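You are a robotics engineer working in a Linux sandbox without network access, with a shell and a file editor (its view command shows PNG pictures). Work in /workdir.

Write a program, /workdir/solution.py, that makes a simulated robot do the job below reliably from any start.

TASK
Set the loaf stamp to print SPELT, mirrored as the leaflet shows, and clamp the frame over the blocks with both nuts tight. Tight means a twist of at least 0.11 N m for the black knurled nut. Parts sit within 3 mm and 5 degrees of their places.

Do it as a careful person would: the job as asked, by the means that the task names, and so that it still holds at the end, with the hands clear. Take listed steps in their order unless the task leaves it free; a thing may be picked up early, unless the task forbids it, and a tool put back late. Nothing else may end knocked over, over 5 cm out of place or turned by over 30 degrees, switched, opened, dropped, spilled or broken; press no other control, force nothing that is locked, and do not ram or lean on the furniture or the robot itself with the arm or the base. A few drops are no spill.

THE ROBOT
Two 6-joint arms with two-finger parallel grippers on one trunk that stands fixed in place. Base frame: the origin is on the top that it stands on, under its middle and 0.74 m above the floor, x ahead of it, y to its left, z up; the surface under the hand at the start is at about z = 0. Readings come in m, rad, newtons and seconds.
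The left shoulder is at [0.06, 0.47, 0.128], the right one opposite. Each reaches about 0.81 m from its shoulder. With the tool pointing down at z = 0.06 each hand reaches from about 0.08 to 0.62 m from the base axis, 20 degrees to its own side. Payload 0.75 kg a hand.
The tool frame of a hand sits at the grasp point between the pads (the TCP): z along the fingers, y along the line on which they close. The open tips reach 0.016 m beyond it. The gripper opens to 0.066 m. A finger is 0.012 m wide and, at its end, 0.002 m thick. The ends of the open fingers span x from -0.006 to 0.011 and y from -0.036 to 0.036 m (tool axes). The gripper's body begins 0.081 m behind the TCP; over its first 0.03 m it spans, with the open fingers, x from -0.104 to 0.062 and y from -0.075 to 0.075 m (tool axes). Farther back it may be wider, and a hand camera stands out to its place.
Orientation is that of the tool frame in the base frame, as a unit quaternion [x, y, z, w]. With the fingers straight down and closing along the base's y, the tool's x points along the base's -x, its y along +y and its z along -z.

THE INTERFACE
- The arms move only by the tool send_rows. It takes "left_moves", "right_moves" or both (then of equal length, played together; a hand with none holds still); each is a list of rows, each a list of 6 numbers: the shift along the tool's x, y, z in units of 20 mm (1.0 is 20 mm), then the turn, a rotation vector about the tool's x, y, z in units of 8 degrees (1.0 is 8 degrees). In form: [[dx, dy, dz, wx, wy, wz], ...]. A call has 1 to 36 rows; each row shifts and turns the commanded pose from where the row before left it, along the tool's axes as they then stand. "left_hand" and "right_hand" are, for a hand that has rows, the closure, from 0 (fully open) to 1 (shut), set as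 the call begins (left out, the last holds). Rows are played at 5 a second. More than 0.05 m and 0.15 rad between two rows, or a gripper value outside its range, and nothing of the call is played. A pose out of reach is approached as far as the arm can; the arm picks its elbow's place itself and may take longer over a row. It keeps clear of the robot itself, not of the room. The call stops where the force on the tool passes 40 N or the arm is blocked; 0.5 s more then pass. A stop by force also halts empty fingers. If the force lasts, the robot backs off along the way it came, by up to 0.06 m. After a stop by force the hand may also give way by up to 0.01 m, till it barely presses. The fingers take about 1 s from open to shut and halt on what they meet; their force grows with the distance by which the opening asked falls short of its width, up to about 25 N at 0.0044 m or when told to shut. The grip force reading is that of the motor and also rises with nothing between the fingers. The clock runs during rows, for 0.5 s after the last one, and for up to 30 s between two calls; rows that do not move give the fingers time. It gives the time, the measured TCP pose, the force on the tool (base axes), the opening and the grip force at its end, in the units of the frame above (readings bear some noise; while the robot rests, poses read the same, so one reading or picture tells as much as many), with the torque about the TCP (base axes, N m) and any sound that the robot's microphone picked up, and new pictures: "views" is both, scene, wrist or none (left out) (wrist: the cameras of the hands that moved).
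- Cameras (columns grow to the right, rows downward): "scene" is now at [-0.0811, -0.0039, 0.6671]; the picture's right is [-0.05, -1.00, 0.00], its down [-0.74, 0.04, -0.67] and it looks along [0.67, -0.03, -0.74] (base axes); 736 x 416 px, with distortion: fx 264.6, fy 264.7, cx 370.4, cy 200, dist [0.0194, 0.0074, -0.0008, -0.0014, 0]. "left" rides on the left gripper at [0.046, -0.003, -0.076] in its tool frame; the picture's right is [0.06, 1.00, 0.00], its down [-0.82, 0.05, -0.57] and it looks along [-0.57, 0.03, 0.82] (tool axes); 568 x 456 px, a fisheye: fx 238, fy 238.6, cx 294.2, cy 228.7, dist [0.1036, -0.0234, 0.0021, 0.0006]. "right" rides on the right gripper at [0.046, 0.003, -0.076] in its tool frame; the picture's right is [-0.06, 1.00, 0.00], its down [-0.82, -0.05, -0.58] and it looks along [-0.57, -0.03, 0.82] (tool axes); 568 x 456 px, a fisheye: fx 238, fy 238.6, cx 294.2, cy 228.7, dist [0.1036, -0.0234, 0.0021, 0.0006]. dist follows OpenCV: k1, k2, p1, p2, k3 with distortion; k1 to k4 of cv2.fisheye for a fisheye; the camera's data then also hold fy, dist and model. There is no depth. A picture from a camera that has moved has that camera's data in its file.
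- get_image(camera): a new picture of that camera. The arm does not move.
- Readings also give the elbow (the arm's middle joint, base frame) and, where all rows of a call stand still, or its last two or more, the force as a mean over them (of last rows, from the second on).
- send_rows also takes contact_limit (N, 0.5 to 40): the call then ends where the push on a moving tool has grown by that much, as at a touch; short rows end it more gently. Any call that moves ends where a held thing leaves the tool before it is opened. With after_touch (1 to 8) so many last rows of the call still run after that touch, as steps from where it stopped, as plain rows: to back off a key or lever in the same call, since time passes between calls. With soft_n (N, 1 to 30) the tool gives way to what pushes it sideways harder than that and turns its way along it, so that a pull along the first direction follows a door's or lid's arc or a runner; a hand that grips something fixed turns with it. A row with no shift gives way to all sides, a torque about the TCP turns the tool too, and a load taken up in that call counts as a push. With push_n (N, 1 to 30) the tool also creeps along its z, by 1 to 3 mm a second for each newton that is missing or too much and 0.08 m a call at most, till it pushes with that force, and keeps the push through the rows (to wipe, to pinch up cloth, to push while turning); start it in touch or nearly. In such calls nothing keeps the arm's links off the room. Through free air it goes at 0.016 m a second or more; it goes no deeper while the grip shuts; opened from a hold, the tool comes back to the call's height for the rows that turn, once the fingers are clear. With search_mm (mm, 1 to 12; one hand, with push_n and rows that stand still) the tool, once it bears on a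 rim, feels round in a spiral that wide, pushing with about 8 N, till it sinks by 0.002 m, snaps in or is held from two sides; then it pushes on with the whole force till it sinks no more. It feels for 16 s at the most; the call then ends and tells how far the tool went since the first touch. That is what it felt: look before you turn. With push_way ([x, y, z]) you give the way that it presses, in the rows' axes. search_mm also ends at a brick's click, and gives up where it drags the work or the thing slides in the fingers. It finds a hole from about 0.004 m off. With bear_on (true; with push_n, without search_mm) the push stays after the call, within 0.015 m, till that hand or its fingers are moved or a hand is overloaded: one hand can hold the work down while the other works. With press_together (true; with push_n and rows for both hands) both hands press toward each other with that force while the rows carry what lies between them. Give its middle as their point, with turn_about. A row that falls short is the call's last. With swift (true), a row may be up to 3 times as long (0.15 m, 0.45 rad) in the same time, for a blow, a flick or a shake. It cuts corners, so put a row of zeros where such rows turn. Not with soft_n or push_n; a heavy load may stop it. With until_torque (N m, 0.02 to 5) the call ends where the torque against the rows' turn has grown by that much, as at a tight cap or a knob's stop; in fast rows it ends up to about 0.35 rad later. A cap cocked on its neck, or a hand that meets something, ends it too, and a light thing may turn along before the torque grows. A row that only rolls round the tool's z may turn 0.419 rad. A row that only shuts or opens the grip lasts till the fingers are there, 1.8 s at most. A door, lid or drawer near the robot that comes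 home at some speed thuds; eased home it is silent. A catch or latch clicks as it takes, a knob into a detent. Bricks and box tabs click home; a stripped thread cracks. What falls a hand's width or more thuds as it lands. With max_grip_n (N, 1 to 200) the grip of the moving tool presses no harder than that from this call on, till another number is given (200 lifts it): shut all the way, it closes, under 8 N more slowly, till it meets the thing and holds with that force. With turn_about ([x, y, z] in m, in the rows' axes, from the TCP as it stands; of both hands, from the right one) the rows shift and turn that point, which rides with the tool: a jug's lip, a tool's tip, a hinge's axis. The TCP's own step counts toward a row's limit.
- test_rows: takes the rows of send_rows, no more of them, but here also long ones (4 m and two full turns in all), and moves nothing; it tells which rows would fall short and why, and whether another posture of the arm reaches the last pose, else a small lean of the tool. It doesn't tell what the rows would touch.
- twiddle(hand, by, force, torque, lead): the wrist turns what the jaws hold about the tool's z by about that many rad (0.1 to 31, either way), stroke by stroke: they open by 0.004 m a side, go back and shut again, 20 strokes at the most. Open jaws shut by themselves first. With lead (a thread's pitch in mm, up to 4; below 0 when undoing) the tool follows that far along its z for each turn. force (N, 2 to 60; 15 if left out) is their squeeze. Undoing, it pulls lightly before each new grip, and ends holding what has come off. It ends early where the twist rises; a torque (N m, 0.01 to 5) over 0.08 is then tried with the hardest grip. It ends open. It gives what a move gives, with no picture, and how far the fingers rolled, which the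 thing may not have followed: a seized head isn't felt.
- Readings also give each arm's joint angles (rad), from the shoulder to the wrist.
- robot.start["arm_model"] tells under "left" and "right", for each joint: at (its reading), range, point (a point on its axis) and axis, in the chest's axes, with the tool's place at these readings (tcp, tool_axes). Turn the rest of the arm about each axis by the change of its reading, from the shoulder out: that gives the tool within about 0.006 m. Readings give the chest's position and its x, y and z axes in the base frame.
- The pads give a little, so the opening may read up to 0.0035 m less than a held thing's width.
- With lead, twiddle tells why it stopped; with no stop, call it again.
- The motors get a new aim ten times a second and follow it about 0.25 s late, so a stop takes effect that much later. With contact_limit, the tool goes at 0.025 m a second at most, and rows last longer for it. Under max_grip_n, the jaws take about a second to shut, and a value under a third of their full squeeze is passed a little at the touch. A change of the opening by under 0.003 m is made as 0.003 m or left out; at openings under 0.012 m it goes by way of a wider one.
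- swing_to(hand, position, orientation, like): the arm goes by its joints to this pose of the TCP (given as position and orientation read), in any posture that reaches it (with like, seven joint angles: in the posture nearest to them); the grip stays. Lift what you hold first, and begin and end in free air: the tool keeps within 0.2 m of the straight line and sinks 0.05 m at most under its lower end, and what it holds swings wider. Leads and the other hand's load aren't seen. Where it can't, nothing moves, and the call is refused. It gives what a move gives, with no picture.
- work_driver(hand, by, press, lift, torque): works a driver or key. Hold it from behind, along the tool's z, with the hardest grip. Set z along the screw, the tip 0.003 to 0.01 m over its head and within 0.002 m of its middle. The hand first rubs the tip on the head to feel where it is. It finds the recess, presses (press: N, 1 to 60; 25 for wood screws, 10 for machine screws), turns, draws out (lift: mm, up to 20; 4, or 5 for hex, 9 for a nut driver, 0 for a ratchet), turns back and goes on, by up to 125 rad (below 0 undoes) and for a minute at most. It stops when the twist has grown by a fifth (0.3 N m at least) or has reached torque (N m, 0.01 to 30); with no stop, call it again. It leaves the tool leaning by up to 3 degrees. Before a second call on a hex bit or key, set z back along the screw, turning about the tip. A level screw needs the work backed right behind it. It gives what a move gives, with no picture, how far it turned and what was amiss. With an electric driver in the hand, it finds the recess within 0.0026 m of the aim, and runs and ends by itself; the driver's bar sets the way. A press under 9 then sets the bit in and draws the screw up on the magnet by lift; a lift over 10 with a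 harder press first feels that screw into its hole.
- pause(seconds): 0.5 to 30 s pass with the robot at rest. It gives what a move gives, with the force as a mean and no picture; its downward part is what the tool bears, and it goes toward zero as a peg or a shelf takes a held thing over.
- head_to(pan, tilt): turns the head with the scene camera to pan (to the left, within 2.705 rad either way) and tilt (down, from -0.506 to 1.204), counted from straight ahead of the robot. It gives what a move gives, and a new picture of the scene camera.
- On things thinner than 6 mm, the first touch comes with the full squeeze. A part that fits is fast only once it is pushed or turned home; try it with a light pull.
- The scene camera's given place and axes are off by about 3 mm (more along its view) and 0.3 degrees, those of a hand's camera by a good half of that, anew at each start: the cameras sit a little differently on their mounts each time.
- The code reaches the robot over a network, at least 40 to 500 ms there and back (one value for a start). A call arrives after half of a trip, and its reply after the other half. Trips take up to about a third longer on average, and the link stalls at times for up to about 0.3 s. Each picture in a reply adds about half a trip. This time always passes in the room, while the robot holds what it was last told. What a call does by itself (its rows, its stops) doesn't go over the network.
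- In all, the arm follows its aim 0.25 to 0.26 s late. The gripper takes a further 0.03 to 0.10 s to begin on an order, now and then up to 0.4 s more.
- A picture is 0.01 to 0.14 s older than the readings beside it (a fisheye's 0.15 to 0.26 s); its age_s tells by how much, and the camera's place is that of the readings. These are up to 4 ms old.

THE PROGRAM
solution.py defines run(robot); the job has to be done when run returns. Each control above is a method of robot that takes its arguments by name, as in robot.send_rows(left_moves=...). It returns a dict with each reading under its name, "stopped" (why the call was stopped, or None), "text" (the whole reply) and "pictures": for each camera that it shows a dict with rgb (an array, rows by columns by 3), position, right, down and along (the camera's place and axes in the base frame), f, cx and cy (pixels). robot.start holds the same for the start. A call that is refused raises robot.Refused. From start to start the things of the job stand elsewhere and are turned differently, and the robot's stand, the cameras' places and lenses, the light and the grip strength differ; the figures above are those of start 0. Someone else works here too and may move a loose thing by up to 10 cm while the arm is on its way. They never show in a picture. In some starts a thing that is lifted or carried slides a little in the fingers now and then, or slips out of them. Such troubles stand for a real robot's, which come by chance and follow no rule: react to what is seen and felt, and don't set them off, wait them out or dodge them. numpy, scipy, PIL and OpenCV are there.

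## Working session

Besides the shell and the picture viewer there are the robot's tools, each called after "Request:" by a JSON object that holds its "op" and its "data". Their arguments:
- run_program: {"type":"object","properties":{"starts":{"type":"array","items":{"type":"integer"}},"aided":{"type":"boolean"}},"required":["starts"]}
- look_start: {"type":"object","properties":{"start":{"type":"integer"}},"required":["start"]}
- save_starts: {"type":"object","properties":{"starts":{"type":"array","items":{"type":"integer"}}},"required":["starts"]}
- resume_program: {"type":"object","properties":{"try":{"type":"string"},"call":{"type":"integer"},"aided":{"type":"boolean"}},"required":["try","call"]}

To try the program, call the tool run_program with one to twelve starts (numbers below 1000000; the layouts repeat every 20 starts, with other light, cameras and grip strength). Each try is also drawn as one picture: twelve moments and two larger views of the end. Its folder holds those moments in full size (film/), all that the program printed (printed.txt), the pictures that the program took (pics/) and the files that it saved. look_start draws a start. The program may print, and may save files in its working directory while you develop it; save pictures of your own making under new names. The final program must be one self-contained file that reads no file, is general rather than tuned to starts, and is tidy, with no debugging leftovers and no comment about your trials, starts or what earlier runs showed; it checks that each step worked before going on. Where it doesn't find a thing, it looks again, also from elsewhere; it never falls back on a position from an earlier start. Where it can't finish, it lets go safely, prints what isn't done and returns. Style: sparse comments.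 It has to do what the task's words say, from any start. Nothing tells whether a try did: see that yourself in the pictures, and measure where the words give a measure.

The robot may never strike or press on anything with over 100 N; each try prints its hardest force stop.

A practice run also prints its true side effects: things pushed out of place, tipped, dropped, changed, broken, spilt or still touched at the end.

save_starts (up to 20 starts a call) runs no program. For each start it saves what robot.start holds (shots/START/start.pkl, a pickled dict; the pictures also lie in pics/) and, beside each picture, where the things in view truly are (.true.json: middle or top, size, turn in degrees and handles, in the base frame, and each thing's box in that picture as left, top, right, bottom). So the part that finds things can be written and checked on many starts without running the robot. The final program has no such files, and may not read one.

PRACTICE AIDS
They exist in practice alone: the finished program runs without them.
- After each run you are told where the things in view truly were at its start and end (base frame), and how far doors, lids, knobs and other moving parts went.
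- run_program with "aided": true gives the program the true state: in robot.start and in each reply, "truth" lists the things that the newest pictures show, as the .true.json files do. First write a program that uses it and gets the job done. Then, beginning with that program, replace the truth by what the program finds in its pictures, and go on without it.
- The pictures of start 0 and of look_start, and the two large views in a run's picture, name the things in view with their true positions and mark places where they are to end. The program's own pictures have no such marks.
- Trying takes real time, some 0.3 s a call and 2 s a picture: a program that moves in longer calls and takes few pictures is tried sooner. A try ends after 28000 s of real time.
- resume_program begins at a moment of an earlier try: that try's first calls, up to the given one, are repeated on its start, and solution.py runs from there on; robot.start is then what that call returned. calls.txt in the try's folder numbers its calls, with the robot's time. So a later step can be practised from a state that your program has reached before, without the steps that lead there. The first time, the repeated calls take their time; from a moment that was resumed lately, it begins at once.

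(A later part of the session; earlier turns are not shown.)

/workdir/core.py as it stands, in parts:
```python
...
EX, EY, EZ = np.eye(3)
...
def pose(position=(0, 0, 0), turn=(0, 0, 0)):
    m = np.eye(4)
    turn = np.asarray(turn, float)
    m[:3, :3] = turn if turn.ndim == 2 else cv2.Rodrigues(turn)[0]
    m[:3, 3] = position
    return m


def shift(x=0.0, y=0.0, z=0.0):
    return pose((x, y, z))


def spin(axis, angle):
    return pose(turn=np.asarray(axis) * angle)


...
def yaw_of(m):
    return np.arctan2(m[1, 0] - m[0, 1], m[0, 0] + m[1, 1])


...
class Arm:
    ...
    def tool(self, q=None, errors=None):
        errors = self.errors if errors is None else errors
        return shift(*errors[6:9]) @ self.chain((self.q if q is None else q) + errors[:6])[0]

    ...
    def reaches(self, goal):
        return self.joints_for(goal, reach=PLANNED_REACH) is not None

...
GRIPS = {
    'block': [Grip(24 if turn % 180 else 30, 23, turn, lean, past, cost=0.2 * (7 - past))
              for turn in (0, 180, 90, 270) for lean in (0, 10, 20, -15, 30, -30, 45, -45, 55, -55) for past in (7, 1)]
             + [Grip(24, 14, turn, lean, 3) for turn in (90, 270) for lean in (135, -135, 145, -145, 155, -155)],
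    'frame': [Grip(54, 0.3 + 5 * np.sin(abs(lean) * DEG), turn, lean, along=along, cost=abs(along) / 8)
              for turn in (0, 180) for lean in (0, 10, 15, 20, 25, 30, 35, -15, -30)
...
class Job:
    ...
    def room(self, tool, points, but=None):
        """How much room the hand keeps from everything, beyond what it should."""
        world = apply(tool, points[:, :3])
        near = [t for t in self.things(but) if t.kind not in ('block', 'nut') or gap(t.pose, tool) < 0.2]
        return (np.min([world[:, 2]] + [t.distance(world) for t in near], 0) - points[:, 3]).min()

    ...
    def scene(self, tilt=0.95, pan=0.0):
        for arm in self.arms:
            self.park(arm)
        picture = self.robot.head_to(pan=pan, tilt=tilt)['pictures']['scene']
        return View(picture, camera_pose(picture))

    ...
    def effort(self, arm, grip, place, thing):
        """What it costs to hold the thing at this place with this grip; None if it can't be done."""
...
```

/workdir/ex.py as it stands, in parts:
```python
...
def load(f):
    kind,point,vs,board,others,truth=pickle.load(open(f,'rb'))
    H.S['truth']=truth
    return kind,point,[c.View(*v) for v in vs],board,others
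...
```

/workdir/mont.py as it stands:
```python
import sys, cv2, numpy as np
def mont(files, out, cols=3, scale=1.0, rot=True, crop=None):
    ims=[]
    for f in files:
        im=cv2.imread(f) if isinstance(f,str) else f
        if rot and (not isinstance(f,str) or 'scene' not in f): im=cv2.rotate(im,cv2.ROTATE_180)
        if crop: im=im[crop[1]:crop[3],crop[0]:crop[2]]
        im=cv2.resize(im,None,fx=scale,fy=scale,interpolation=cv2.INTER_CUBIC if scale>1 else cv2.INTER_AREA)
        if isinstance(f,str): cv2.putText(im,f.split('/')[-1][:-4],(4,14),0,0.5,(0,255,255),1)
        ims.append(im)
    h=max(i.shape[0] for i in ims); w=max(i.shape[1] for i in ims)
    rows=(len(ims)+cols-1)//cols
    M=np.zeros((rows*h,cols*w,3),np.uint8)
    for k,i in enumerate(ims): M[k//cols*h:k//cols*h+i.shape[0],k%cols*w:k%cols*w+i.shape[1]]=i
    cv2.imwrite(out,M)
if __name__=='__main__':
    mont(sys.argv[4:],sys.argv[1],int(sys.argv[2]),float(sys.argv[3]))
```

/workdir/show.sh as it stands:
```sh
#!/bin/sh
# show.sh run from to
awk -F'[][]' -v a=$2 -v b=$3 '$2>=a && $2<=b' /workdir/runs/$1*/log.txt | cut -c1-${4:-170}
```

Request:
{"op": "run_program", "data": {"starts": [0,11,15,13], "aided": true}}

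```text
start 0: the program ran to its end; ended at 1092 s after 406 calls; force stops 0; side effects: none; picture: runs/026_start0/film.png
truly, at the start (base frame, m): walnut stamp stock middle [0.365, 0.07, 0.038], turned -90.0 degrees; letter-p block middle [0.324, 0.268, 0.031], turned 93.0 degrees; wheat-ear block middle [0.557, 0.279, 0.025], turned 88.0 degrees; letter-t block middle [0.524, 0.333, 0.03], turned 144.0 degrees; letter-l block middle [0.31, -0.13, 0.03], turned -88.0 degrees; wheat-ear block middle [0.31, -0.195, 0.031], turned 88.0 degrees; letter-s block middle [0.422, -0.228, 0.031], turned 9.0 degrees; letter-e block middle [0.444, 0.222, 0.03], turned 93.0 degrees; keeper frame middle [0.504, 0.057, 0.016], turned -91.0 degrees; black knurled nut middle [0.344, -0.273, 0.019], turned -132.0 degrees; black knurled nut middle [0.449, -0.152, 0.019], turned 109.0 degrees; letter-y block middle [0.39, -0.13, 0.031], turned -94.0 degrees; loaf stamp board middle [0.37, 0.07, 0.006], turned -90.0 degrees; letter-o block middle [0.31, 0.335, 0.031], turned -93.0 degrees; loaf stamp leaflet middle [0.645, -0.17, 0.133], turned -90.0 degrees
truly, at the end (base frame, m): walnut stamp stock middle [0.366, 0.071, 0.038], turned -90.0 degrees; letter-p block middle [0.366, 0.044, 0.053], turned -90.0 degrees; wheat-ear block middle [0.365, 0.155, 0.053], turned -90.0 degrees; letter-t block middle [0.366, 0.128, 0.052], turned -90.0 degrees; letter-l block middle [0.366, 0.099, 0.052], turned -90.0 degrees; wheat-ear block middle [0.366, -0.012, 0.053], turned -90.0 degrees; letter-s block middle [0.366, 0.016, 0.053], turned 90.0 degrees; letter-e block middle [0.366, 0.071, 0.052], turned -90.0 degrees; keeper frame middle [0.366, 0.071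, 0.048], turned -90.0 degrees; black knurled nut middle [0.365, 0.187, 0.058], turned 132.0 degrees; black knurled nut middle [0.366, -0.045, 0.058], turned 99.0 degrees; letter-o block middle [0.31, 0.335, 0.031], turned -93.0 degrees; letter-y block middle [0.39, -0.13, 0.031], turned -94.0 degrees; loaf stamp board middle [0.37, 0.07, 0.006], turned -90.0 degrees; napkin middle [0.548, -0.566, 0.026], its own corners [[0.475, -0.494, 0.001], [0.531, -0.617, 0.001], [0.5, -0.658, 0.01], [0.69, -0.5, 0.003]], 23% lying open; dark trug handle middle [0.425, 0.69, 0.008], turned -90.0 degrees
the block is not where it was
The stamp is set and clamped.
calls 406 t 1092.2 cpu 67 10:29 9:73 8:85 7:99 6:117 5:131 4:158 3:179 2:202 1:298 0:405

start 11: the program ran to its end; ended at 3428 s after 800 calls; force stops 0; side effects: none; picture: runs/026_start11/film.png
truly, at the start (base frame, m): walnut stamp stock middle [0.365, 0.07, 0.038], turned -90.0 degrees; letter-p block middle [0.31, 0.27, 0.031], turned -90.0 degrees; wheat-ear block middle [0.379, 0.397, 0.031], turned 178.0 degrees; letter-t block middle [0.58, 0.231, 0.017], turned -98.0 degrees; letter-l block middle [0.327, -0.284, 0.03], turned 39.0 degrees; wheat-ear block middle [0.325, -0.113, 0.031], turned 39.0 degrees; letter-s block middle [0.362, -0.168, 0.031], turned 90.0 degrees; letter-e block middle [0.464, 0.388, 0.03], turned -46.0 degrees; keeper frame middle [0.485, 0.04, 0.016], turned -90.0 degrees; black knurled nut middle [0.47, -0.271, 0.019], turned 93.0 degrees; black knurled nut middle [0.441, -0.196, 0.019], turned -11.0 degrees; letter-y block middle [0.39, -0.13, 0.031], turned -94.0 degrees; loaf stamp board middle [0.37, 0.07, 0.006], turned -90.0 degrees;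 letter-o block middle [0.31, 0.335, 0.031], turned -93.0 degrees; loaf stamp leaflet middle [0.645, -0.17, 0.133], turned -90.0 degrees
truly, at the end (base frame, m): walnut stamp stock middle [0.365, 0.07, 0.038], turned -90.0 degrees; letter-p block middle [0.365, 0.042, 0.053], turned -90.0 degrees; wheat-ear block middle [0.365, 0.154, 0.053], turned -90.0 degrees; letter-t block middle [0.259, 0.172, 0.029], turned -90.0 degrees; letter-l block middle [0.365, 0.098, 0.052], turned -90.0 degrees; wheat-ear block middle [0.365, -0.014, 0.053], turned -90.0 degrees; letter-s block middle [0.365, 0.014, 0.053], turned 90.0 degrees; letter-e block middle [0.365, 0.07, 0.052], turned -90.0 degrees; keeper frame middle [0.485, 0.04, 0.016], turned -90.0 degrees; black knurled nut middle [0.47, -0.271, 0.019], turned 93.0 degrees; black knurled nut middle [0.441, -0.196, 0.019], turned -11.0 degrees; loaf stamp board middle [0.37, 0.07, 0.006], turned -90.0 degrees; letter-o block middle [0.31, 0.335, 0.031], turned -93.0 degrees; letter-y block middle [0.39, -0.13, 0.031], turned -94.0 degrees; napkin middle [0.548, -0.566, 0.026], its own corners [[0.475, -0.494, 0.001], [0.531, -0.618, 0.001], [0.5, -0.659, 0.01], [0.69, -0.5, 0.003]], 23% lying open; loaf stamp leaflet middle [0.645, -0.17, 0.133], turned -90.0 degrees
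the block could not be brought within reach
the block could not be brought within reach
the block could not be brought within reach
the block could not be brought within reach
the block could not be brought within reach
the block could not be brought within reach
the block could not be brought within reach
the block could not be brought within reach
/workdir/core.py", line 864, in play
    self.note(self.robot.send_rows(**{self.hand + '_moves': rows}, **options))
              ~~~~~~~~~~~~~~~~~~~~^^^^^^^^^^^^^^^^^^^^^^^^^^^^^^^^^^^^^^^^^^^
  File "/workdir/harness.py", line 15, in call
    if S['n']>S.get('limit',800): raise RuntimeError('call limit')
                                  ^^^^^^^^^^^^^^^^^^^^^^^^^^^^^^^^
RuntimeError: call limit

calls 801 t 3427.4 cpu 863 10:29 9:43 8:55 7:66 6:78 5:92 4:111

start 15: the program ran to its end; ended at 656 s after 165 calls; force stops 0; side effects: none; picture: runs/026_start15/film.png
truly, at the start (base frame, m): walnut stamp stock middle [0.365, -0.03, 0.038], turned -90.0 degrees; letter-p block middle [0.31, 0.17, 0.031], turned -90.0 degrees; wheat-ear block middle [0.489, 0.28, 0.031], turned 61.0 degrees; letter-t block middle [0.421, 0.201, 0.03], turned 67.0 degrees; letter-l block middle [0.31, -0.23, 0.03], turned -88.0 degrees; wheat-ear block middle [0.31, -0.295, 0.031], turned 88.0 degrees; letter-s block middle [0.371, -0.365, 0.031], turned -111.0 degrees; letter-e block middle [0.569, 0.217, 0.012], turned -152.0 degrees; keeper frame middle [0.485, -0.06, 0.016], turned -90.0 degrees; black knurled nut middle [0.391, -0.275, 0.019], turned -3.0 degrees; black knurled nut middle [0.454, -0.339, 0.019], turned 163.0 degrees; dark trug handle middle [0.425, 0.59, 0.008], turned -90.0 degrees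; letter-y block middle [0.39, -0.23, 0.031], turned -94.0 degrees; trug middle [0.591, 0.597, 0.065], turned -90.0 degrees; loaf stamp leaflet middle [0.645, -0.27, 0.133], turned -90.0 degrees; loaf stamp board middle [0.37, -0.03, 0.006], turned -90.0 degrees
truly, at the end (base frame, m): walnut stamp stock middle [0.365, -0.03, 0.038], turned -90.0 degrees; letter-p block middle [0.365, -0.058, 0.053], turned -90.0 degrees; wheat-ear block middle [0.365, 0.054, 0.053], turned -90.0 degrees; letter-t block middle [0.421, 0.201, 0.03], turned 67.0 degrees; letter-l block middle [0.31, -0.23, 0.03], turned -88.0 degrees; wheat-ear block middle [0.365, -0.114, 0.053], turned -90.0 degrees; letter-s block middle [0.365, -0.086, 0.053], turned -90.0 degrees; letter-e block middle [0.569, 0.217, 0.012], turned -152.0 degrees; keeper frame middle [0.485, -0.06, 0.016], turned -90.0 degrees; black knurled nut middle [0.391, -0.275, 0.019], turned -3.0 degrees; black knurled nut middle [0.454, -0.339, 0.019], turned 163.0 degrees; letter-o block middle [0.31, 0.235, 0.031], turned -93.0 degrees; letter-y block middle [0.39, -0.23, 0.031], turned -94.0 degrees; dark trug handle middle [0.425, 0.59, 0.008], turned -90.0 degrees; loaf stamp leaflet middle [0.645, -0.27, 0.133], turned -90.0 degrees; loaf stamp board middle [0.37, -0.03, 0.006], turned -90.0 degrees
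the block is not where it was
the block cannot be reached
the block cannot be reached
the block cannot be reached
the block cannot be reached
the block cannot be reached
the block cannot be reached
the block cannot be reached
the block cannot be reached
the block cannot be reached
the block cannot be reached
Not done: the E block in pocket 4, the L block in pocket 3, the T block in pocket 2, the frame, the first nut, the second nut
calls 165 t 656.0 cpu 116 10:27 9:39 8:52 7:63 6:88

start 13: the program ran to its end; ended at 567 s after 218 calls; force stops 0; side effects: ls frame is still touched; picture: runs/026_start13/film.png
truly, at the start (base frame, m): walnut stamp stock middle [0.365, 0.07, 0.038], turned -90.0 degrees; letter-p block middle [0.323, 0.247, 0.031], turned -121.0 degrees; wheat-ear block middle [0.399, 0.397, 0.031], turned -12.0 degrees; letter-t block middle [0.466, 0.386, 0.03], turned 88.0 degrees; letter-l block middle [0.31, -0.142, 0.03], turned -132.0 degrees; wheat-ear block middle [0.31, -0.195, 0.031], turned 88.0 degrees; letter-s block middle [0.355, -0.271, 0.031], turned -39.0 degrees; letter-e block middle [0.432, 0.333, 0.03], turned -116.0 degrees; keeper frame middle [0.485, 0.04, 0.016], turned -90.0 degrees; black knurled nut middle [0.419, -0.301, 0.019], turned 141.0 degrees; black knurled nut middle [0.463, -0.128, 0.019], turned -60.0 degrees; loaf stamp board middle [0.37, 0.07, 0.006], turned -90.0 degrees; letter-y block middle [0.39, -0.13, 0.031], turned -94.0 degrees; letter-o block middle [0.31, 0.335, 0.031], turned -93.0 degrees; loaf stamp leaflet middle [0.645, -0.17, 0.133], turned -90.0 degrees
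truly, at the end (base frame, m): walnut stamp stock middle [0.365, 0.071, 0.038], turned -90.0 degrees; letter-p block middle [0.366, 0.043, 0.053], turned -90.0 degrees; wheat-ear block middle [0.366, 0.155, 0.053], turned -90.0 degrees; letter-t block middle [0.366, 0.127, 0.052], turned -90.0 degrees; letter-l block middle [0.366, 0.099, 0.052], turned -90.0 degrees; wheat-ear block middle [0.366, -0.013, 0.053], turned -90.0 degrees; letter-s block middle [0.366, 0.015, 0.053], turned -90.0 degrees; letter-e block middle [0.366, 0.071, 0.052], turned -90.0 degrees; keeper frame middle [0.365, 0.074, 0.079], turned -90.0 degrees; black knurled nut middle [0.419, -0.301, 0.019], turned 141.0 degrees; black knurled nut middle [0.463, -0.128, 0.019], turned -60.0 degrees; loaf stamp board middle [0.37, 0.07, 0.006], turned -90.0 degrees; letter-o block middle [0.31, 0.335, 0.031], turned -93.0 degrees; letter-y block middle [0.39, -0.13, 0.031], turned -94.0 degrees; loaf stamp leaflet middle [0.645, -0.17, 0.133], turned -90.0 degrees; dark trug handle middle [0.425, 0.69, 0.008], turned -90.0 degrees
the frame does not go into its place
there is no room to put the frame down
there is no room to put the frame down
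there is no room to put the frame down
there is no room to put the frame down
there is no room to put the frame down
there is no room to put the frame down
there is no room to put the frame down
there is no room to put the frame down
there is no room to put the frame down
there is no room to put the frame down
there is no room to put the frame down
there is no room to put the frame down
Not done: the frame, the first nut, the second nut
calls 218 t 566.8 cpu 36 10:29 9:44 8:59 7:69 6:80 5:96 4:119 3:137
```

```bash
cd /workdir; ./show.sh 026_start11 108 175 190 | head -70; echo ------; ./show.sh 026_start15 88 170 190 | head -40
```

```text
[108]   held 0.86 like 0.76 [0.1 0.1 0.1][ 0.2 -0.2  0.1] letter-l b d[-2.3  0.4  0.2] yaw -0.1 tilt 0.2/1
[108]   stock 0.92 306 [ 0.1 -0.1  0.2][ 0.  -0.1 -0.1] walnut sta d[-2.2  0.2  0.2] yaw -0.2 tilt 0.1/0
[108]   hover [-0.1 -0.2 13.4][0.2 0.  0.1] F [1.4, -1.7, 0.2]
[109]   hover [ 0.6  0.4 -0.5][ 0.1 -0.2  0. ] F [-2.6, 3.4, 0.0]
[111]   stock 0.92 465 [ 0.1 -0.2 -0.2][-0.2 -0.1 -0. ] walnut sta d[-2.4  0.1 -0.2] yaw -0.2 tilt 0.2/0
[111]   see block L 0.95 like 0.91 True letter-l b d[-2.  -0.1  0.5] yaw -0.5 tilt 0.9/0
[111]   SEATED -1 [0.5 0.3 0.1][ 0.2 -0.8 -0.2]
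[111] checkpoint 4
[125] spots [(0.74, array([ 492., -321.,   30.])), (0.58, array([ 365., -321.,   30.])), (0.56, array([ 380., -288.,   30.])), (0.63, array([ 480., -144.,   30.])), (0.64, array([ 251., -156
[129]     hyp votes 0.91 share 0.73 ink -0.22 letter-t b d[-2.   0.7  0.3] yaw -0.4 tilt 96.0/100
[129]   EXAMINED block [574. 233.  30.] 4 (None, 'letter-t b d[-2.   0.7  0.3] yaw -0.4 tilt 96.0/100')
[129] PLAN block None at [560. 234.  19.] left turn 90 lean -135 cost 13.5 to [236. 173.  32.] RELAY
[130]   see block None 0.86  True letter-t b d[-2.2  1.1  1.6] yaw 0.3 tilt 95.5/100
[133]   grip w 23.1 miss [-0.2  0.1 -0.3]
[138] spots [(0.74, array([255., 171.,  30.]))]
[142]     hyp votes 0.98 share 0.61 ink 0.40 letter-t b d[-2.1  0.4  0.9] yaw 1.0 tilt 98.1/100
[142]     hyp votes 0.91 share 0.65 ink 0.39 letter-t b d[-2.   0.3  1.1] yaw 2.6 tilt 98.1/100
[142]     hyp votes 0.98 share 0.66 ink 0.39 letter-t b d[-2.2  0.4  1.1] yaw 0.5 tilt 98.8/100
[142]     hyp votes 0.91 share 0.66 ink 0.39 letter-t b d[-2.2  0.2  1. ] yaw 1.3 tilt 98.4/100
[142]   EXAMINED block [255. 171.  30.] 4 (None, 'letter-t b d[-2.2  0.4  1.1] yaw 0.5 tilt 98.8/100')
[142] PLAN block None at [235. 171.  33.] left turn 90 lean 135 cost 13.5 to [236. 173.  32.] RELAY
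[143]   see block None 0.68  True letter-t b d[-2.4 -0.7  0.1] yaw -0.2 tilt 98.1/100
[146]   grip w 23.1 miss [-0.6 -0.  -0.2]
[151] spots [(0.75, array([255., 171.,  30.]))]
[155]     hyp votes 0.99 share 0.62 ink 0.40 letter-t b d[-2.1  0.   0.6] yaw 1.3 tilt 98.1/100
[155]     hyp votes 0.99 share 0.64 ink 0.40 letter-t b d[-1.8  0.   0.1] yaw 1.2 tilt 97.8/100
[155]   EXAMINED block [255. 171.  30.] 4 (None, 'letter-t b d[-1.8  0.   0.1] yaw 1.2 tilt 97.8/100')
[155] PLAN block None at [237. 172.  32.] left turn 90 lean -135 cost 13.5 to [236. 173.  32.] RELAY
[156]   see block None 0.68  True letter-t b d[-2.2 -0.5  0.3] yaw 0.3 tilt 96.5/100
[159]   grip w 23.1 miss [-0.5 -0.5  0.4]
[164] spots [(0.74, array([255., 172.,  30.]))]
[168]     hyp votes 0.99 share 0.64 ink 0.40 letter-t b d[-2.6  0.7  0.9] yaw 1.5 tilt 98.2/100
[168]     hyp votes 0.91 share 0.68 ink 0.39 letter-t b d[-2.6  0.6  1.3] yaw 3.7 tilt 98.0/100
[168]     hyp votes 0.88 share 0.65 ink 0.40 letter-t b d[-2.5  0.6  0.4] yaw 1.0 tilt 97.1/100
[168]     hyp votes 0.99 share 0.64 ink 0.40 letter-t b d[-2.6  0.7  0.9] yaw 1.5 tilt 98.2/100
[168]     hyp votes 0.91 share 0.67 ink 0.39 letter-t b d[-2.7  0.7  0.9] yaw 1.5 tilt 98.5/100
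[168]     hyp votes 0.99 share 0.63 ink 0.40 letter-t b d[-2.6  0.7  0.8] yaw 1.5 tilt 98.1/100
[168]     hyp votes 0.91 share 0.67 ink 0.40 letter-t b d[-2.7  0.6  1.1] yaw 1.7 tilt 98.4/100
[168]   EXAMINED block [255. 172.  30.] 4 (None, 'letter-t b d[-2.6  0.7  0.9] yaw 1.5 tilt 98.2/100')
[168] PLAN block None at [236. 173.  33.] left turn 90 lean 135 cost 13.5 to [236. 173.  32.] RELAY
[169]   see block None 0.64  True letter-t b d[-3.3  0.5 -0.4] yaw 1.7 tilt 98.1/100
[172]   grip w 23.1 miss [ 0.6 -1.   0.2]
------
[88]   stock 0.91 398 [ 0.2  0.2 -0.6][-0.1 -0.1  0. ] walnut sta d[ 0.9  3.8 -0.6] yaw -0.2 tilt 0.1/0
[88]   see block P 0.96 like 0.90 True letter-p b d[ 1.   4.2 -1.2] yaw -0.6 tilt 0.7/0
[88]   SEATED 1 [-0.6  0.2 -0.3][ 0.3  0.8 -0.3]
[88] checkpoint 6
[101] spots [(0.96, array([ 483., -397.,   30.])), (1.0, array([ 401., -368.,   30.])), (0.98, array([ 453., -381.,   30.])), (0.96, array([ 496., -340.,   30.])), (0.61, array([ 227., -406.
[106]   EXAMINED block [ 401. -368.   30.] 4 None
[110]   EXAMINED block [ 453. -381.   30.] 4 None
[114]   EXAMINED block [ 496. -340.   30.] 4 None
[118]   EXAMINED block [ 483. -397.   30.] 4 None
[122]   EXAMINED block [ 230. -269.   30.] 4 None
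[143] spots [(0.82, array([ 508., -410.,   30.])), (0.47, array([ 371., -413.,   30.])), (0.68, array([ 517., -324.,   30.])), (1.0, array([ 470., -270.,   30.])), (0.99, array([ 403., -332.
[148]   EXAMINED block [ 470. -270.   30.] 4 None
[152]   EXAMINED block [ 403. -332.   30.] 4 None
[156]     hyp votes 0.43 share 0.92 ink 0.80 letter-l b d[ 0.3  3.9 -0.9] yaw -0.3 tilt 0.7/0
[156]   EXAMINED block [ 280. -174.   30.] 4 ('L', 'letter-l b d[ 0.5  3.9 -0.5] yaw -0.5 tilt 1.0/0')
[161]     hyp votes 0.93 share 0.69 ink -0.14 letter-e b d[1.2 4.4 2.1] yaw -15.0 tilt 87.6/90
[161]     hyp votes 0.86 share 0.71 ink -0.21 letter-e b d[1.  4.4 2.1] yaw -13.4 tilt 87.6/90
[161]     hyp votes 0.85 share 0.70 ink -0.16 letter-e b d[1.2 4.3 2.1] yaw -15.3 tilt 87.6/90
[161]     hyp votes 0.82 share 0.70 ink -0.23 letter-e b d[1.4 4.3 1.7] yaw -18.1 tilt 87.8/90
[161]     hyp votes 0.93 share 0.70 ink -0.19 letter-e b d[1.1 4.4 2.2] yaw -14.6 tilt 87.6/90
[161]     hyp votes 0.90 share 0.69 ink -0.20 letter-e b d[1.4 4.3 1.9] yaw -16.1 tilt 87.9/90
[161]     hyp votes 0.85 share 0.69 ink -0.22 letter-e b d[1.3 4.2 2. ] yaw -17.2 tilt 87.6/90
[161]     hyp votes 0.83 share 0.67 ink -0.22 letter-e b d[1.  4.1 1.3] yaw -12.3 tilt 87.2/90
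[161]     hyp votes 0.83 share 0.71 ink -0.23 letter-e b d[1.3 4.2 1.9] yaw -18.0 tilt 87.7/90
[161]   EXAMINED block [567. 229.  30.] 4 (None, 'letter-e b d[1.2 4.4 2.1] yaw -15.0 tilt 87.6/90')
[161] PRINT the block cannot be reached
[161] PRINT the block cannot be reached
[163] PRINT the block cannot be reached
[163] PRINT the block cannot be reached
[163] PRINT the block cannot be reached
[164] PRINT the block cannot be reached
[164] PRINT the block cannot be reached
[164] PRINT the block cannot be reached
[165] PRINT the block cannot be reached
[165] PRINT the block cannot be reached
[165] PRINT Not done: the E block in pocket 4, the L block in pocket 3, the T block in pocket 2, the frame, the first nut, the second nut
```

```bash
cd /workdir && ./show.sh 026_start13 137 220 170 | head -100
```

```text
[137]   stock 0.96 322 [ 0.2 -0.2 -0.8][-0.6 -0.  -0.1] walnut sta d[ 1.8 -2.8 -0.8] yaw -0.3 tilt 0.6/0
[137]   see block T 0.93 like 0.96 True letter-t b d[ 2.4 -2.7  0.2] yaw -0.3 tilt 1.7/0
[137]   SEATED -2 [-0.6  0.3  0.4][0.4 1.6 0. ]
[137] checkpoint 3
[138]   stock 0.76 690 [-0.4  0.3  0.4][-0.1  0.1  0.3] walnut sta d[ 2.3 -2.2  0.4] yaw 0.0 tilt 0.1/0
[138]   see block ear 0.92 like 0.90 True wheat-ear  d[ 1.4 -2.   0.8] yaw 0.4 tilt 1.2/0
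[138]   SEATED -3 [-0.6 -0.7  0.6][0.5 1.  0.4]
[138]   see block ear 0.95 like 0.92 True wheat-ear  d[ 1.3 -1.8  0.2] yaw -0.5 tilt 0.5/0
[138]   SEATED 3 [-0.2 -0.1  0.2][ 0.2 -0.6 -0.5]
[138]   see block S 0.94 like 0.95 True letter-s b d[ 2.8 -2.7 -0.5] yaw -0.1 tilt 0.2/0
[138]   SEATED 2 [-0.6 -0.4 -0.6][-0.   0.3 -0.1]
[138]   see block P 0.93 like 0.94 True letter-p b d[ 2.2 -2.2 -0.5] yaw -0.3 tilt 1.6/0
[138]   SEATED 1 [ 0.  -0.7 -0.6][-1.5 -0.1 -0.4]
[138]   see block E 0.94 like 0.93 True letter-e b d[ 2.  -2.3  1. ] yaw -0.2 tilt 0.9/0
[138]   SEATED 0 [ 0.1 -0.6 -0.1][-0.8 -0.1 -0.2]
[138]   see block L 0.93 like 0.93 True letter-l b d[ 2.  -2.6  1.9] yaw -0.4 tilt 0.8/0
[138]   SEATED -1 [ 0.5 -0.   0.8][ 0.9 -0.3 -0.4]
[138]   see block T 0.91 like 0.94 True letter-t b d[ 2.5 -1.8  0.3] yaw 1.0 tilt 1.9/0
[138]   SEATED -2 [-0.6 -0.3 -0.9][-1.7  0.6  1. ]
[138] PLAN frame None at [486.  37.  11.] right turn 0 lean 35 cost 3.5 to [367.  67.  44.] final
[140]   see frame None 0.83  True keeper fra d[ 2.2 -3.2  2.7] yaw 0.0 tilt 0.9/0
[149]   grip w 53.3 miss [-0.4 -0.1  1.1]
[150]   held 0.87  [-2.3  0.3 -1.2][-0.6 -0.2  0. ] keeper fra d[ 1.5 -4.1 -0.3] yaw -0.1 tilt 0.6/1
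[150]   stock 0.98 238 [-0.2  0.4 -0.4][ 0.1  0.3 -0. ] walnut sta d[ 2.4 -2.4 -0.4] yaw -0.3 tilt 0.3/0
[152]   held 0.86  [-0.6 -0.   0. ][ 0.4 -0.   0. ] keeper fra d[ 2.2 -5.3  0.1] yaw -0.4 tilt 0.4/1
[152]   stock 0.98 157 [ 0.2 -0.1 -0. ][0.1 0.3 0.5] walnut sta d[ 2.3 -2.6 -0. ] yaw 0.2 tilt 0.3/0
[155]   hover [-0.1 -0.2 28.6][ 0.  0. -0.] F [0.0, 0.6, -2.5]
[156]   hover [ 1.9 -0.7 19.6][-0.2 -0.8 -0.2] F [2.6, 4.5, 4.2]
[158]   held 0.90  [-0.3  0.   0. ][-0.1  0.4 -0. ] keeper fra d[ 1.7 -5.5  0.4] yaw -0.7 tilt 0.9/1
[158]   stock 0.97 233 [ 0.   0.3 -0.3][ 0.1  0.1 -0.4] walnut sta d[ 2.6 -2.7 -0.3] yaw -0.2 tilt 0.1/0
[160]   held 0.89  [-0.3  0.   0. ][ 0.2 -0.   0. ] keeper fra d[ 2.1 -4.9  0.3] yaw -0.4 tilt 0.3/1
[160]   stock 0.99 157 [ 0.5 -0.3 -0.4][0.1 0.2 0.2] walnut sta d[ 2.3 -3.1 -0.4] yaw -0.1 tilt 0.3/0
[163]   hover [ 0.3 -0.3 28.8][-0.  -0.1 -0.2] F [3.3, 3.3, -2.5]
[164]   hover [ 2.1 -0.9 22.4][-0.2 -1.  -0.1] F [2.5, 0.5, 6.5]
[166]   held 0.87  [-0.1 -0.   0.1][0.1 1.1 0. ] keeper fra d[ 1.5 -5.   0. ] yaw -0.2 tilt 1.1/2
[166]   stock 0.95 228 [-1.1  0.7 -0.4][ 0.1  0.  -0.4] walnut sta d[ 3.1 -2.  -0.4] yaw -0.5 tilt 0.1/0
[168]   held 0.88  [-0.1 -0.  -0. ][0. 0. 0.] keeper fra d[ 1.9 -5.6  0.1] yaw -0.5 tilt 0.0/0
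[168]   stock 0.97 157 [ 0.4 -0.6 -0.4][ 0.1  0.2 -0.1] walnut sta d[ 2.5 -2.4 -0.4] yaw -0.5 tilt 0.2/0
[169]   hover [-0.7  0.2 30.2][ 0. -0.  0.] F [1.1, 1.6, -3.2]
[170]   hover [ 0.  -0.8 22.1][-0.2 -0.8 -0.4] F [-3.4, -3.5, 1.3]
[172]   held 0.89  [-0.   0.1  0.4][ 0.5 -0.6  0.3] keeper fra d[ 2.  -4.9  0.1] yaw -0.3 tilt 0.6/1
[172]   stock 0.99 229 [-0.4  0.4 -0.5][0.1 0.3 0.3] walnut sta d[ 2.9 -2.  -0.5] yaw -0.3 tilt 0.3/0
[173]   held 0.92  [-0.  0.  0.][ 0. -0.  0.] keeper fra d[ 1.3 -5.1  0.1] yaw -0.2 tilt 0.5/0
[173]   stock 0.97 158 [ 0.4 -0.5 -0.3][0.1 0.2 0.1] walnut sta d[ 2.4 -2.4 -0.3] yaw -0.1 tilt 0.3/0
[179]   hover [ 1.1  0.3 28.3][0.1 0.2 0. ] F [1.4, 1.0, -2.4]
[180]   hover [ 3.8 -0.8 22.2][-0.1 -0.9 -0.1] F [2.5, 2.0, 4.5]
[182]   held 0.87  [-0.3 -0.  -0. ][ 0.1  1.6 -0.1] keeper fra d[ 2.1 -5.7  0.5] yaw -0.2 tilt 1.7/2
[182]   stock 0.99 229 [-1.   0.4 -0. ][0.1 0.4 0.1] walnut sta d[ 2.8 -1.4 -0. ] yaw -0.0 tilt 0.4/0
[184]   held 0.90  [-0.1  0.   0. ][-0.  0. -0.] keeper fra d[ 1.4 -5.5  0.3] yaw 0.1 tilt 0.4/0
[184]   stock 0.96 157 [ 1.  -0.8 -0.4][0.  0.3 0.2] walnut sta d[ 2.1 -2.4 -0.4] yaw 0.1 tilt 0.3/0
[187]   hover [ 0.5 -1.5 28.6][-0.  -0.  -0.1] F [7.0, 8.9, -0.9]
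[188]   hover [ 3.  -1.2 22.2][-0.1 -1.1 -0.2] F [1.8, 1.2, 2.6]
[190]   held 0.84  [ 0.7 -0.  -0.1][ 0.2  1.8 -0. ] keeper fra d[ 1.6 -4.7  0.3] yaw 0.2 tilt 2.1/2
[190]   stock 0.98 208 [ 0.3 -0.6 -1.2][ 0.   0.1 -0.3] walnut sta d[ 1.4 -2.7 -1.2] yaw -0.1 tilt 0.1/0
[192]   held 0.83  [-0. -0.  0.][ 0.1 -0.   0. ] keeper fra d[ 2.1 -4.2  0.1] yaw -0.2 tilt 0.1/0
[192]   stock 0.99 156 [-0.4  1.3 -0.8][ 0.1 -0.  -0.1] walnut sta d[ 2.7 -2.4 -0.8] yaw -0.3 tilt 0.1/0
[193]   hover [-0.5  1.  29.2][0.1 0.1 0. ] F [-4.3, -4.8, -3.7]
[194]   hover [ 2.3  0.2 22.9][-0.2 -1.   0.1] F [-2.0, -2.8, 3.9]
[196]   held 0.90  [-0.2  0.   0. ][-0.4  1.4 -0.1] keeper fra d[ 2.  -4.3 -0.4] yaw -0.1 tilt 1.5/2
[196]   stock 0.97 231 [-0.7 -0.2 -0.7][0.1 0.1 0.1] walnut sta d[ 2.5 -1.7 -0.7] yaw -0.2 tilt 0.1/0
[198]   held 0.89  [-0.5  0.   0. ][ 0. -0.  0.] keeper fra d[ 1.4 -5.4  0.3] yaw -0.1 tilt 0.1/0
[198]   stock 0.98 156 [ 0.6  0.1 -0.8][0.2 0.  0. ] walnut sta d[ 2.7 -2.3 -0.8] yaw -0.1 tilt 0.2/0
[203]   hover [-2.3 -0.4 29.1][-0.1  0.   0. ] F [-0.8, -1.7, -2.7]
[204]   hover [ 0.8 -1.4 24.4][-0.4 -1.2 -0.3] F [3.5, 2.3, 6.0]
[206]   held 0.90  [-0.2 -0.   0. ][-0.   0.6  0. ] keeper fra d[ 1.4 -5.2  0.1] yaw 0.1 tilt 0.5/1
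[206]   stock 0.97 152 [-0.7 -0.4 -0.3][0.1 0.3 0.1] walnut sta d[ 2.3 -1.6 -0.3] yaw -0.0 tilt 0.3/0
[207]   held 0.91  [-0.1  0.   0. ][-0.1 -0.   0. ] keeper fra d[ 2.  -5.3 -0.4] yaw -0.0 tilt 0.5/0
[207]   stock 0.99 156 [ 0.4  0.  -0.7][0.1 0.1 0.1] walnut sta d[ 2.3 -2.  -0.7] yaw 0.0 tilt 0.1/0
[208]   hover [ 2.  -0.3 28.8][-0.   0.1 -0.1] F [0.7, 0.3, -1.9]
[209]   hover [ 4.1 -1.1 22.8][-0.2 -1.  -0.1] F [-1.6, -1.9, 3.5]
[211]   held 0.88  [-0.   0.  -0.1][-0.4  1.7 -0.1] keeper fra d[ 2.3 -4.9 -0.6] yaw -0.1 tilt 1.9/2
[211]   stock 0.97 150 [-0.4  0.2 -0.7][ 0.1  0.2 -0.1] walnut sta d[ 2.5 -2.5 -0.7] yaw -0.1 tilt 0.2/0
[213]   held 0.88  [-0.2 -0.   0.1][ 0.3 -0.   0. ] keeper fra d[ 1.5 -5.7 -0.1] yaw 0.0 tilt 0.4/1
[213]   stock 0.98 155 [ 0.4 -0.3 -0.5][0.1 0.1 0. ] walnut sta d[ 2.2 -2.9 -0.5] yaw -0.1 tilt 0.2/0
[216]   hover [ 0.2  0.1 28.3][-0.2  0.  -0. ] F [-2.5, -2.8, -2.4]
[217]   hover [ 2.5 -1.4 22.6][-0.3 -1.  -0.1] F [-0.3, -1.8, 2.2]
[218] PRINT the frame does not go into its place
[218] PRINT there is no room to put the frame down
[218] PRINT there is no room to put the frame down
[218] PRINT there is no room to put the frame down
[218] PRINT there is no room to put the frame down
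[218] PRINT there is no room to put the frame down
[218] PRINT there is no room to put the frame down
[218] PRINT there is no room to put the frame down
[218] PRINT there is no room to put the frame down
[218] PRINT there is no room to put the frame down
[218] PRINT there is no room to put the frame down
[218] PRINT there is no room to put the frame down
[218] PRINT there is no room to put the frame down
[218] PRINT Not done: the frame, the first nut, the second nut
```

```bash
cd /workdir
rm -rf runs/024_*/pics runs/024_*/rec.pkl; ls runs/026_start13/ck runs/026_start11/ck runs/026_start15/ck; cat > pl.py <<'EOF'
import pickle,sys,numpy as np,harness as H,core as c
from core import *
job=pickle.load(open('runs/026_start13/ck/3.pkl','rb'))
print(job.arms[0].limits.round(2), job.arms[0].zero, job.arms[0].points.round(3))
fr=[t for t in job.loose if t.kind=='frame'][0]
for arm in job.arms:
  for g in GRIPS['frame']:
    if abs(g.tool[0,3])>.011: continue
    e=job.effort(arm,g,fr.pose,fr); p=[job.effort(arm,g,job.stock.pose@x,fr) for x in (shift(),spin(EZ,np.pi))]
    t=fr.pose@g.tool
    if e is not None or any(x is not None for x in p): print(arm.hand,g.turn,g.lean,'take',e and round(e,1),arm.reaches(t),'room %.1f'%(job.room(t,g.points,fr)*1e3),'put',[x and round(x,1) for x in p])
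EOF
python3 pl.py; grep -h "PLAN frame" runs/02[236]*/log.txt
```

```text
runs/026_start11/ck:
10.pkl
4.pkl
5.pkl
6.pkl
7.pkl
8.pkl
9.pkl

runs/026_start13/ck:
10.pkl
3.pkl
4.pkl
5.pkl
6.pkl
7.pkl
8.pkl
9.pkl

runs/026_start15/ck:
10.pkl
6.pkl
7.pkl
8.pkl
9.pkl
[[-3.   3. ]
 [-1.8  1.2]
 [ 0.   3.1]
 [-3.   3. ]
 [-1.8  2.2]
 [-3.   3. ]] [0.9 0.3 1.1 0.  1.7 0.9] [[0.1 0.5 0.1]
 [0.1 0.5 0.1]
 [0.2 0.3 0.4]
 [0.3 0.2 0.4]
 [0.3 0.1 0.4]
 [0.3 0.1 0.3]]
left 0 0 take None False room -9.5 put [np.float64(0.5), np.float64(0.5)]
left 0 0 take None False room -9.8 put [np.float64(0.5), np.float64(0.5)]
left 0 10 take None False room -9.2 put [np.float64(0.9), np.float64(0.9)]
left 0 15 take None False room -7.9 put [np.float64(1.1), np.float64(1.1)]
left 0 15 take None False room -10.4 put [np.float64(1.1), np.float64(1.1)]
left 0 20 take None False room -7.3 put [np.float64(1.4), np.float64(1.4)]
left 0 20 take None False room -10.5 put [np.float64(1.4), np.float64(1.4)]
left 0 25 take None False room -5.0 put [np.float64(1.6), None]
left 0 25 take None False room -4.4 put [np.float64(1.6), np.float64(1.6)]
left 0 30 take None False room -1.9 put [np.float64(1.7), None]
left 0 30 take None False room -3.9 put [np.float64(1.7), None]
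left 0 35 take None False room -2.0 put [np.float64(1.9), None]
left 0 35 take None False room -2.0 put [np.float64(1.9), None]
left 0 -15 take None True room -10.9 put [np.float64(1.1), np.float64(1.1)]
left 0 -15 take None True room -10.7 put [np.float64(1.1), np.float64(1.1)]
left 0 -30 take None True room -6.9 put [None, np.float64(1.8)]
left 0 -30 take None True room -7.3 put [None, np.float64(1.8)]
left 180 0 take None False room -10.4 put [np.float64(0.5), np.float64(0.5)]
left 180 0 take None False room -8.9 put [np.float64(0.5), np.float64(0.5)]
left 180 10 take None True room -10.8 put [np.float64(0.9), np.float64(0.9)]
left 180 15 take None True room -10.7 put [np.float64(1.1), np.float64(1.1)]
left 180 15 take None True room -7.9 put [np.float64(1.1), np.float64(1.1)]
left 180 20 take None True room -8.8 put [np.float64(1.4), np.float64(1.4)]
left 180 20 take None True room -6.0 put [np.float64(1.4), np.float64(1.4)]
left 180 25 take None True room -6.5 put [None, np.float64(1.6)]
left 180 25 take 9.3 True room -3.7 put [np.float64(1.6), np.float64(1.6)]
left 180 30 take None True room -6.4 put [None, np.float64(1.7)]
left 180 30 take None True room -5.5 put [None, np.float64(1.7)]
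left 180 35 take None True room -7.9 put [None, np.float64(1.9)]
left 180 35 take None True room -8.9 put [None, np.float64(1.9)]
left 180 -15 take None False room -1.7 put [np.float64(1.1), np.float64(1.1)]
left 180 -15 take None False room -1.7 put [np.float64(1.1), np.float64(1.1)]
left 180 -30 take None False room -1.9 put [np.float64(1.8), None]
left 180 -30 take None False room -1.9 put [np.float64(1.8), None]
right 0 20 take None False room -7.3 put [None, np.float64(1.4)]
right 0 20 take None False room -10.5 put [None, np.float64(1.4)]
right 0 25 take None False room -5.0 put [None, np.float64(1.6)]
right 0 25 take None False room -4.4 put [None, np.float64(1.6)]
right 0 30 take None True room -1.9 put [None, np.float64(1.7)]
right 0 30 take None False room -3.9 put [None, np.float64(1.7)]
right 0 35 take 5.0 True room -2.0 put [None, np.float64(1.9)]
right 0 35 take None True room -2.0 put [None, np.float64(1.9)]
right 0 -30 take None False room -6.9 put [np.float64(1.8), None]
right 0 -30 take None False room -7.3 put [np.float64(1.8), None]
right 180 20 take None False room -8.8 put [np.float64(1.4), None]
right 180 20 take None False room -6.0 put [np.float64(1.4), None]
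right 180 25 take None False room -6.5 put [np.float64(1.6), None]
right 180 25 take None False room -3.7 put [np.float64(1.6), None]
right 180 30 take None False room -6.4 put [np.float64(1.7), None]
right 180 30 take None False room -5.5 put [np.float64(1.7), None]
right 180 35 take None False room -7.9 put [np.float64(1.9), None]
right 180 35 take None False room -8.9 put [np.float64(1.9), None]
right 180 -30 take None True room -1.9 put [None, np.float64(1.8)]
right 180 -30 take None True room -1.9 put [None, np.float64(1.8)]
[138] PLAN frame None at [486.  42.  12.] left turn 180 lean 20 cost 2.0 to [367.  63.  44.] final
[160] PLAN frame None at [482.  44.  12.] left turn 180 lean 20 cost 2.0 to [379. 103.  44.] final
[180] PLAN frame None at [380.  80.  44.] left turn 0 lean 0 cost 0.0 to [379. 104.  44.] final
[243] PLAN frame None at [474. 372.  12.] left turn 0 lean 0 cost 0.0 to [379. 103.  44.] final
[246] PLAN frame None at [473. 394.  13.] left turn 0 lean 0 cost 0.0 to [379. 103.  44.] final
[142] PLAN frame None at [393. 387.  12.] left turn 0 lean 0 cost 0.0 to [367.  67.  44.] final
[148] PLAN frame None at [169. 373.  12.] left turn 0 lean 30 cost 3.0 to [367.  67.  44.] final
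[155] PLAN frame None at [167. 379.  12.] left turn 0 lean 30 cost 3.0 to [367.  67.  44.] final
[161] PLAN frame None at [165. 369.  12.] left turn 0 lean 30 cost 3.0 to [367.  67.  44.] final
[167] PLAN frame None at [165. 369.  12.] left turn 0 lean 30 cost 3.0 to [367.  67.  44.] final
[174] PLAN frame None at [167. 377.  12.] left turn 0 lean 30 cost 3.0 to [367.  68.  44.] final
[180] PLAN frame None at [167. 377.  12.] left turn 0 lean 30 cost 3.0 to [367.  68.  44.] final
[186] PLAN frame None at [167. 377.  12.] left turn 0 lean 30 cost 3.0 to [367.  68.  44.] final
[140] PLAN frame None at [489.  43.  12.] left turn 180 lean 15 cost 1.5 to [368.  71.  44.] final
[180] PLAN frame None at [163. 359.  12.] left turn 0 lean 25 cost 2.5 to [369.  70.  44.] final
[165] PLAN frame None at [489. 146.  12.] left turn 0 lean 0 cost 0.0 to [369. 176.  44.] final
[132] PLAN frame None at [490.  39.  12.] left turn 180 lean 15 cost 1.5 to [369.  66.  44.] final
[119] PLAN frame None at [479.  42.  12.] left turn 180 lean 20 cost 2.0 to [362.  71.  44.] final
[120] PLAN frame None at [483. 138.  12.] left turn 0 lean 0 cost 0.0 to [369. 128.  44.] final
[180] PLAN frame None at [509.  61.  11.] left turn 180 lean 15 cost 1.5 to [369.  75.  44.] final
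[138] PLAN frame None at [486.  37.  11.] right turn 0 lean 35 cost 3.5 to [367.  67.  44.] final
```

```bash
cd /workdir && python3 - <<'EOF'
import pickle,glob,numpy as np,harness as H,core as c
for f in sorted(glob.glob('runs/02[456]*/ck/10.pkl')):
    job=pickle.load(open(f,'rb')); s=job.stock.pose[:3,3]
    L=job.leaflet; print(f[5:17],'stock',(s*1e3).round(),'board',(job.board.pose[:3,3]*1e3).round(),round(c.yaw_of(job.board.pose)/c.DEG,1),'leaflet',L and ((L.pose[:3,3]*1e3).round(),round(c.yaw_of(L.pose)/c.DEG,1)))
EOF
python3 ex.py show runs/026_start15/ex/106.pkl runs/026_start15/ex/161.pkl
```

```text
024_start0/c stock [369.  74.  44.] board [372.  73.  12.] -89.9 leaflet (array([ 555., -167.,   -0.]), np.float64(-92.9))
024_start11/ stock [363.  70.  44.] board [368.  72.  12.] -90.2 leaflet (array([ 548., -171.,   -0.]), np.float64(-93.2))
024_start15/ stock [366. -26.  44.] board [371. -24.  12.] -90.3 leaflet (array([ 551., -268.,   -0.]), np.float64(-93.3))
026_start0/c stock [369.  74.  44.] board [372.  73.  12.] -89.9 leaflet (array([ 555., -167.,   -0.]), np.float64(-92.9))
026_start11/ stock [363.  70.  44.] board [368.  72.  12.] -90.2 leaflet (array([ 548., -171.,   -0.]), np.float64(-93.2))
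026_start13/ stock [367.  68.  44.] board [371.  67.  12.] -90.3 leaflet (array([470., 318.,  -0.]), np.float64(-105.3))
026_start15/ stock [366. -26.  44.] board [371. -24.  12.] -90.3 leaflet (array([ 548., -268.,   -0.]), np.float64(-93.3))
```

View /tmp/m.png

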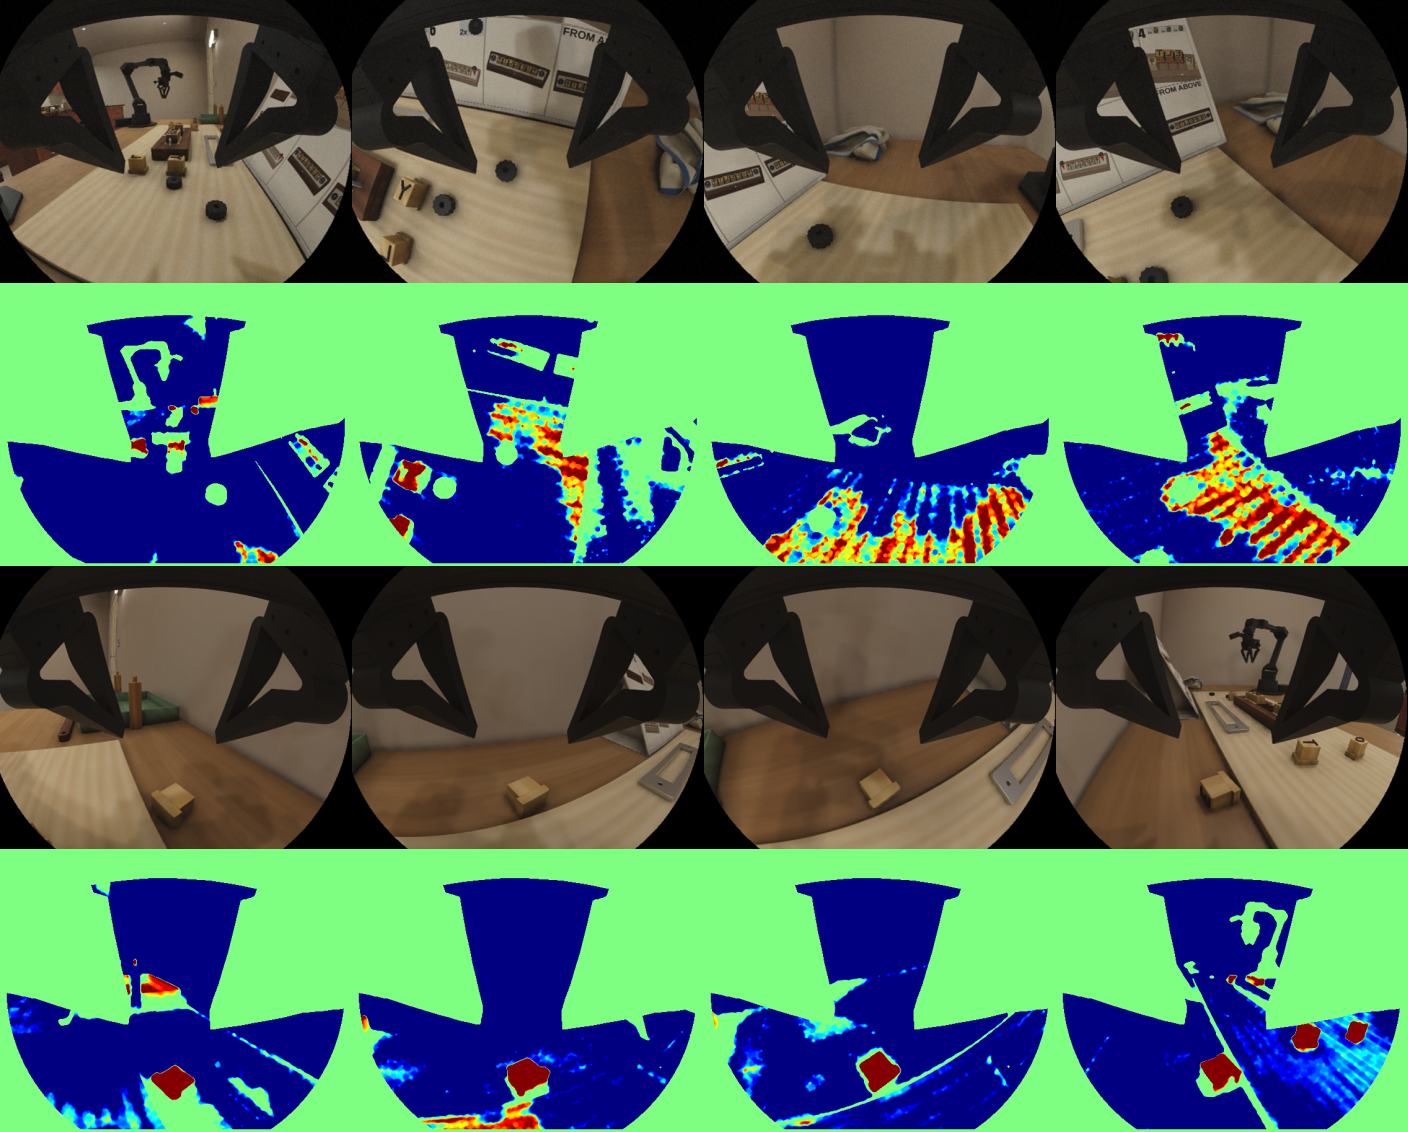

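```bash
cd /workdir && ls runs/026_start13/pics | head -5; ls shots | head -30 | tr '\n' ' '; python3 - <<'EOF'
import cv2,glob,numpy as np
ims=[]
for r in ('026_start13','026_start15'):
    f=sorted(glob.glob('runs/%s/pics/*scene.png'%r))[1]; im=cv2.imread(f); L=np.log(im+10.)
    ft=2*L[...,0]-L[...,2]; f2=L[...,0]
    ims.append(np.hstack([im,cv2.applyColorMap(np.uint8(np.clip((ft-3.2)*150,0,255)),cv2.COLORMAP_JET)]))
cv2.imwrite('/tmp/m.png',np.vstack(ims))
EOF
```

```text
000_left.json
000_left.png
000_right.json
000_right.png
000_scene.json
0 1 10 11 12 13 14 15 16 17 18 19 2 3 4 5 6 7 8 9 
```

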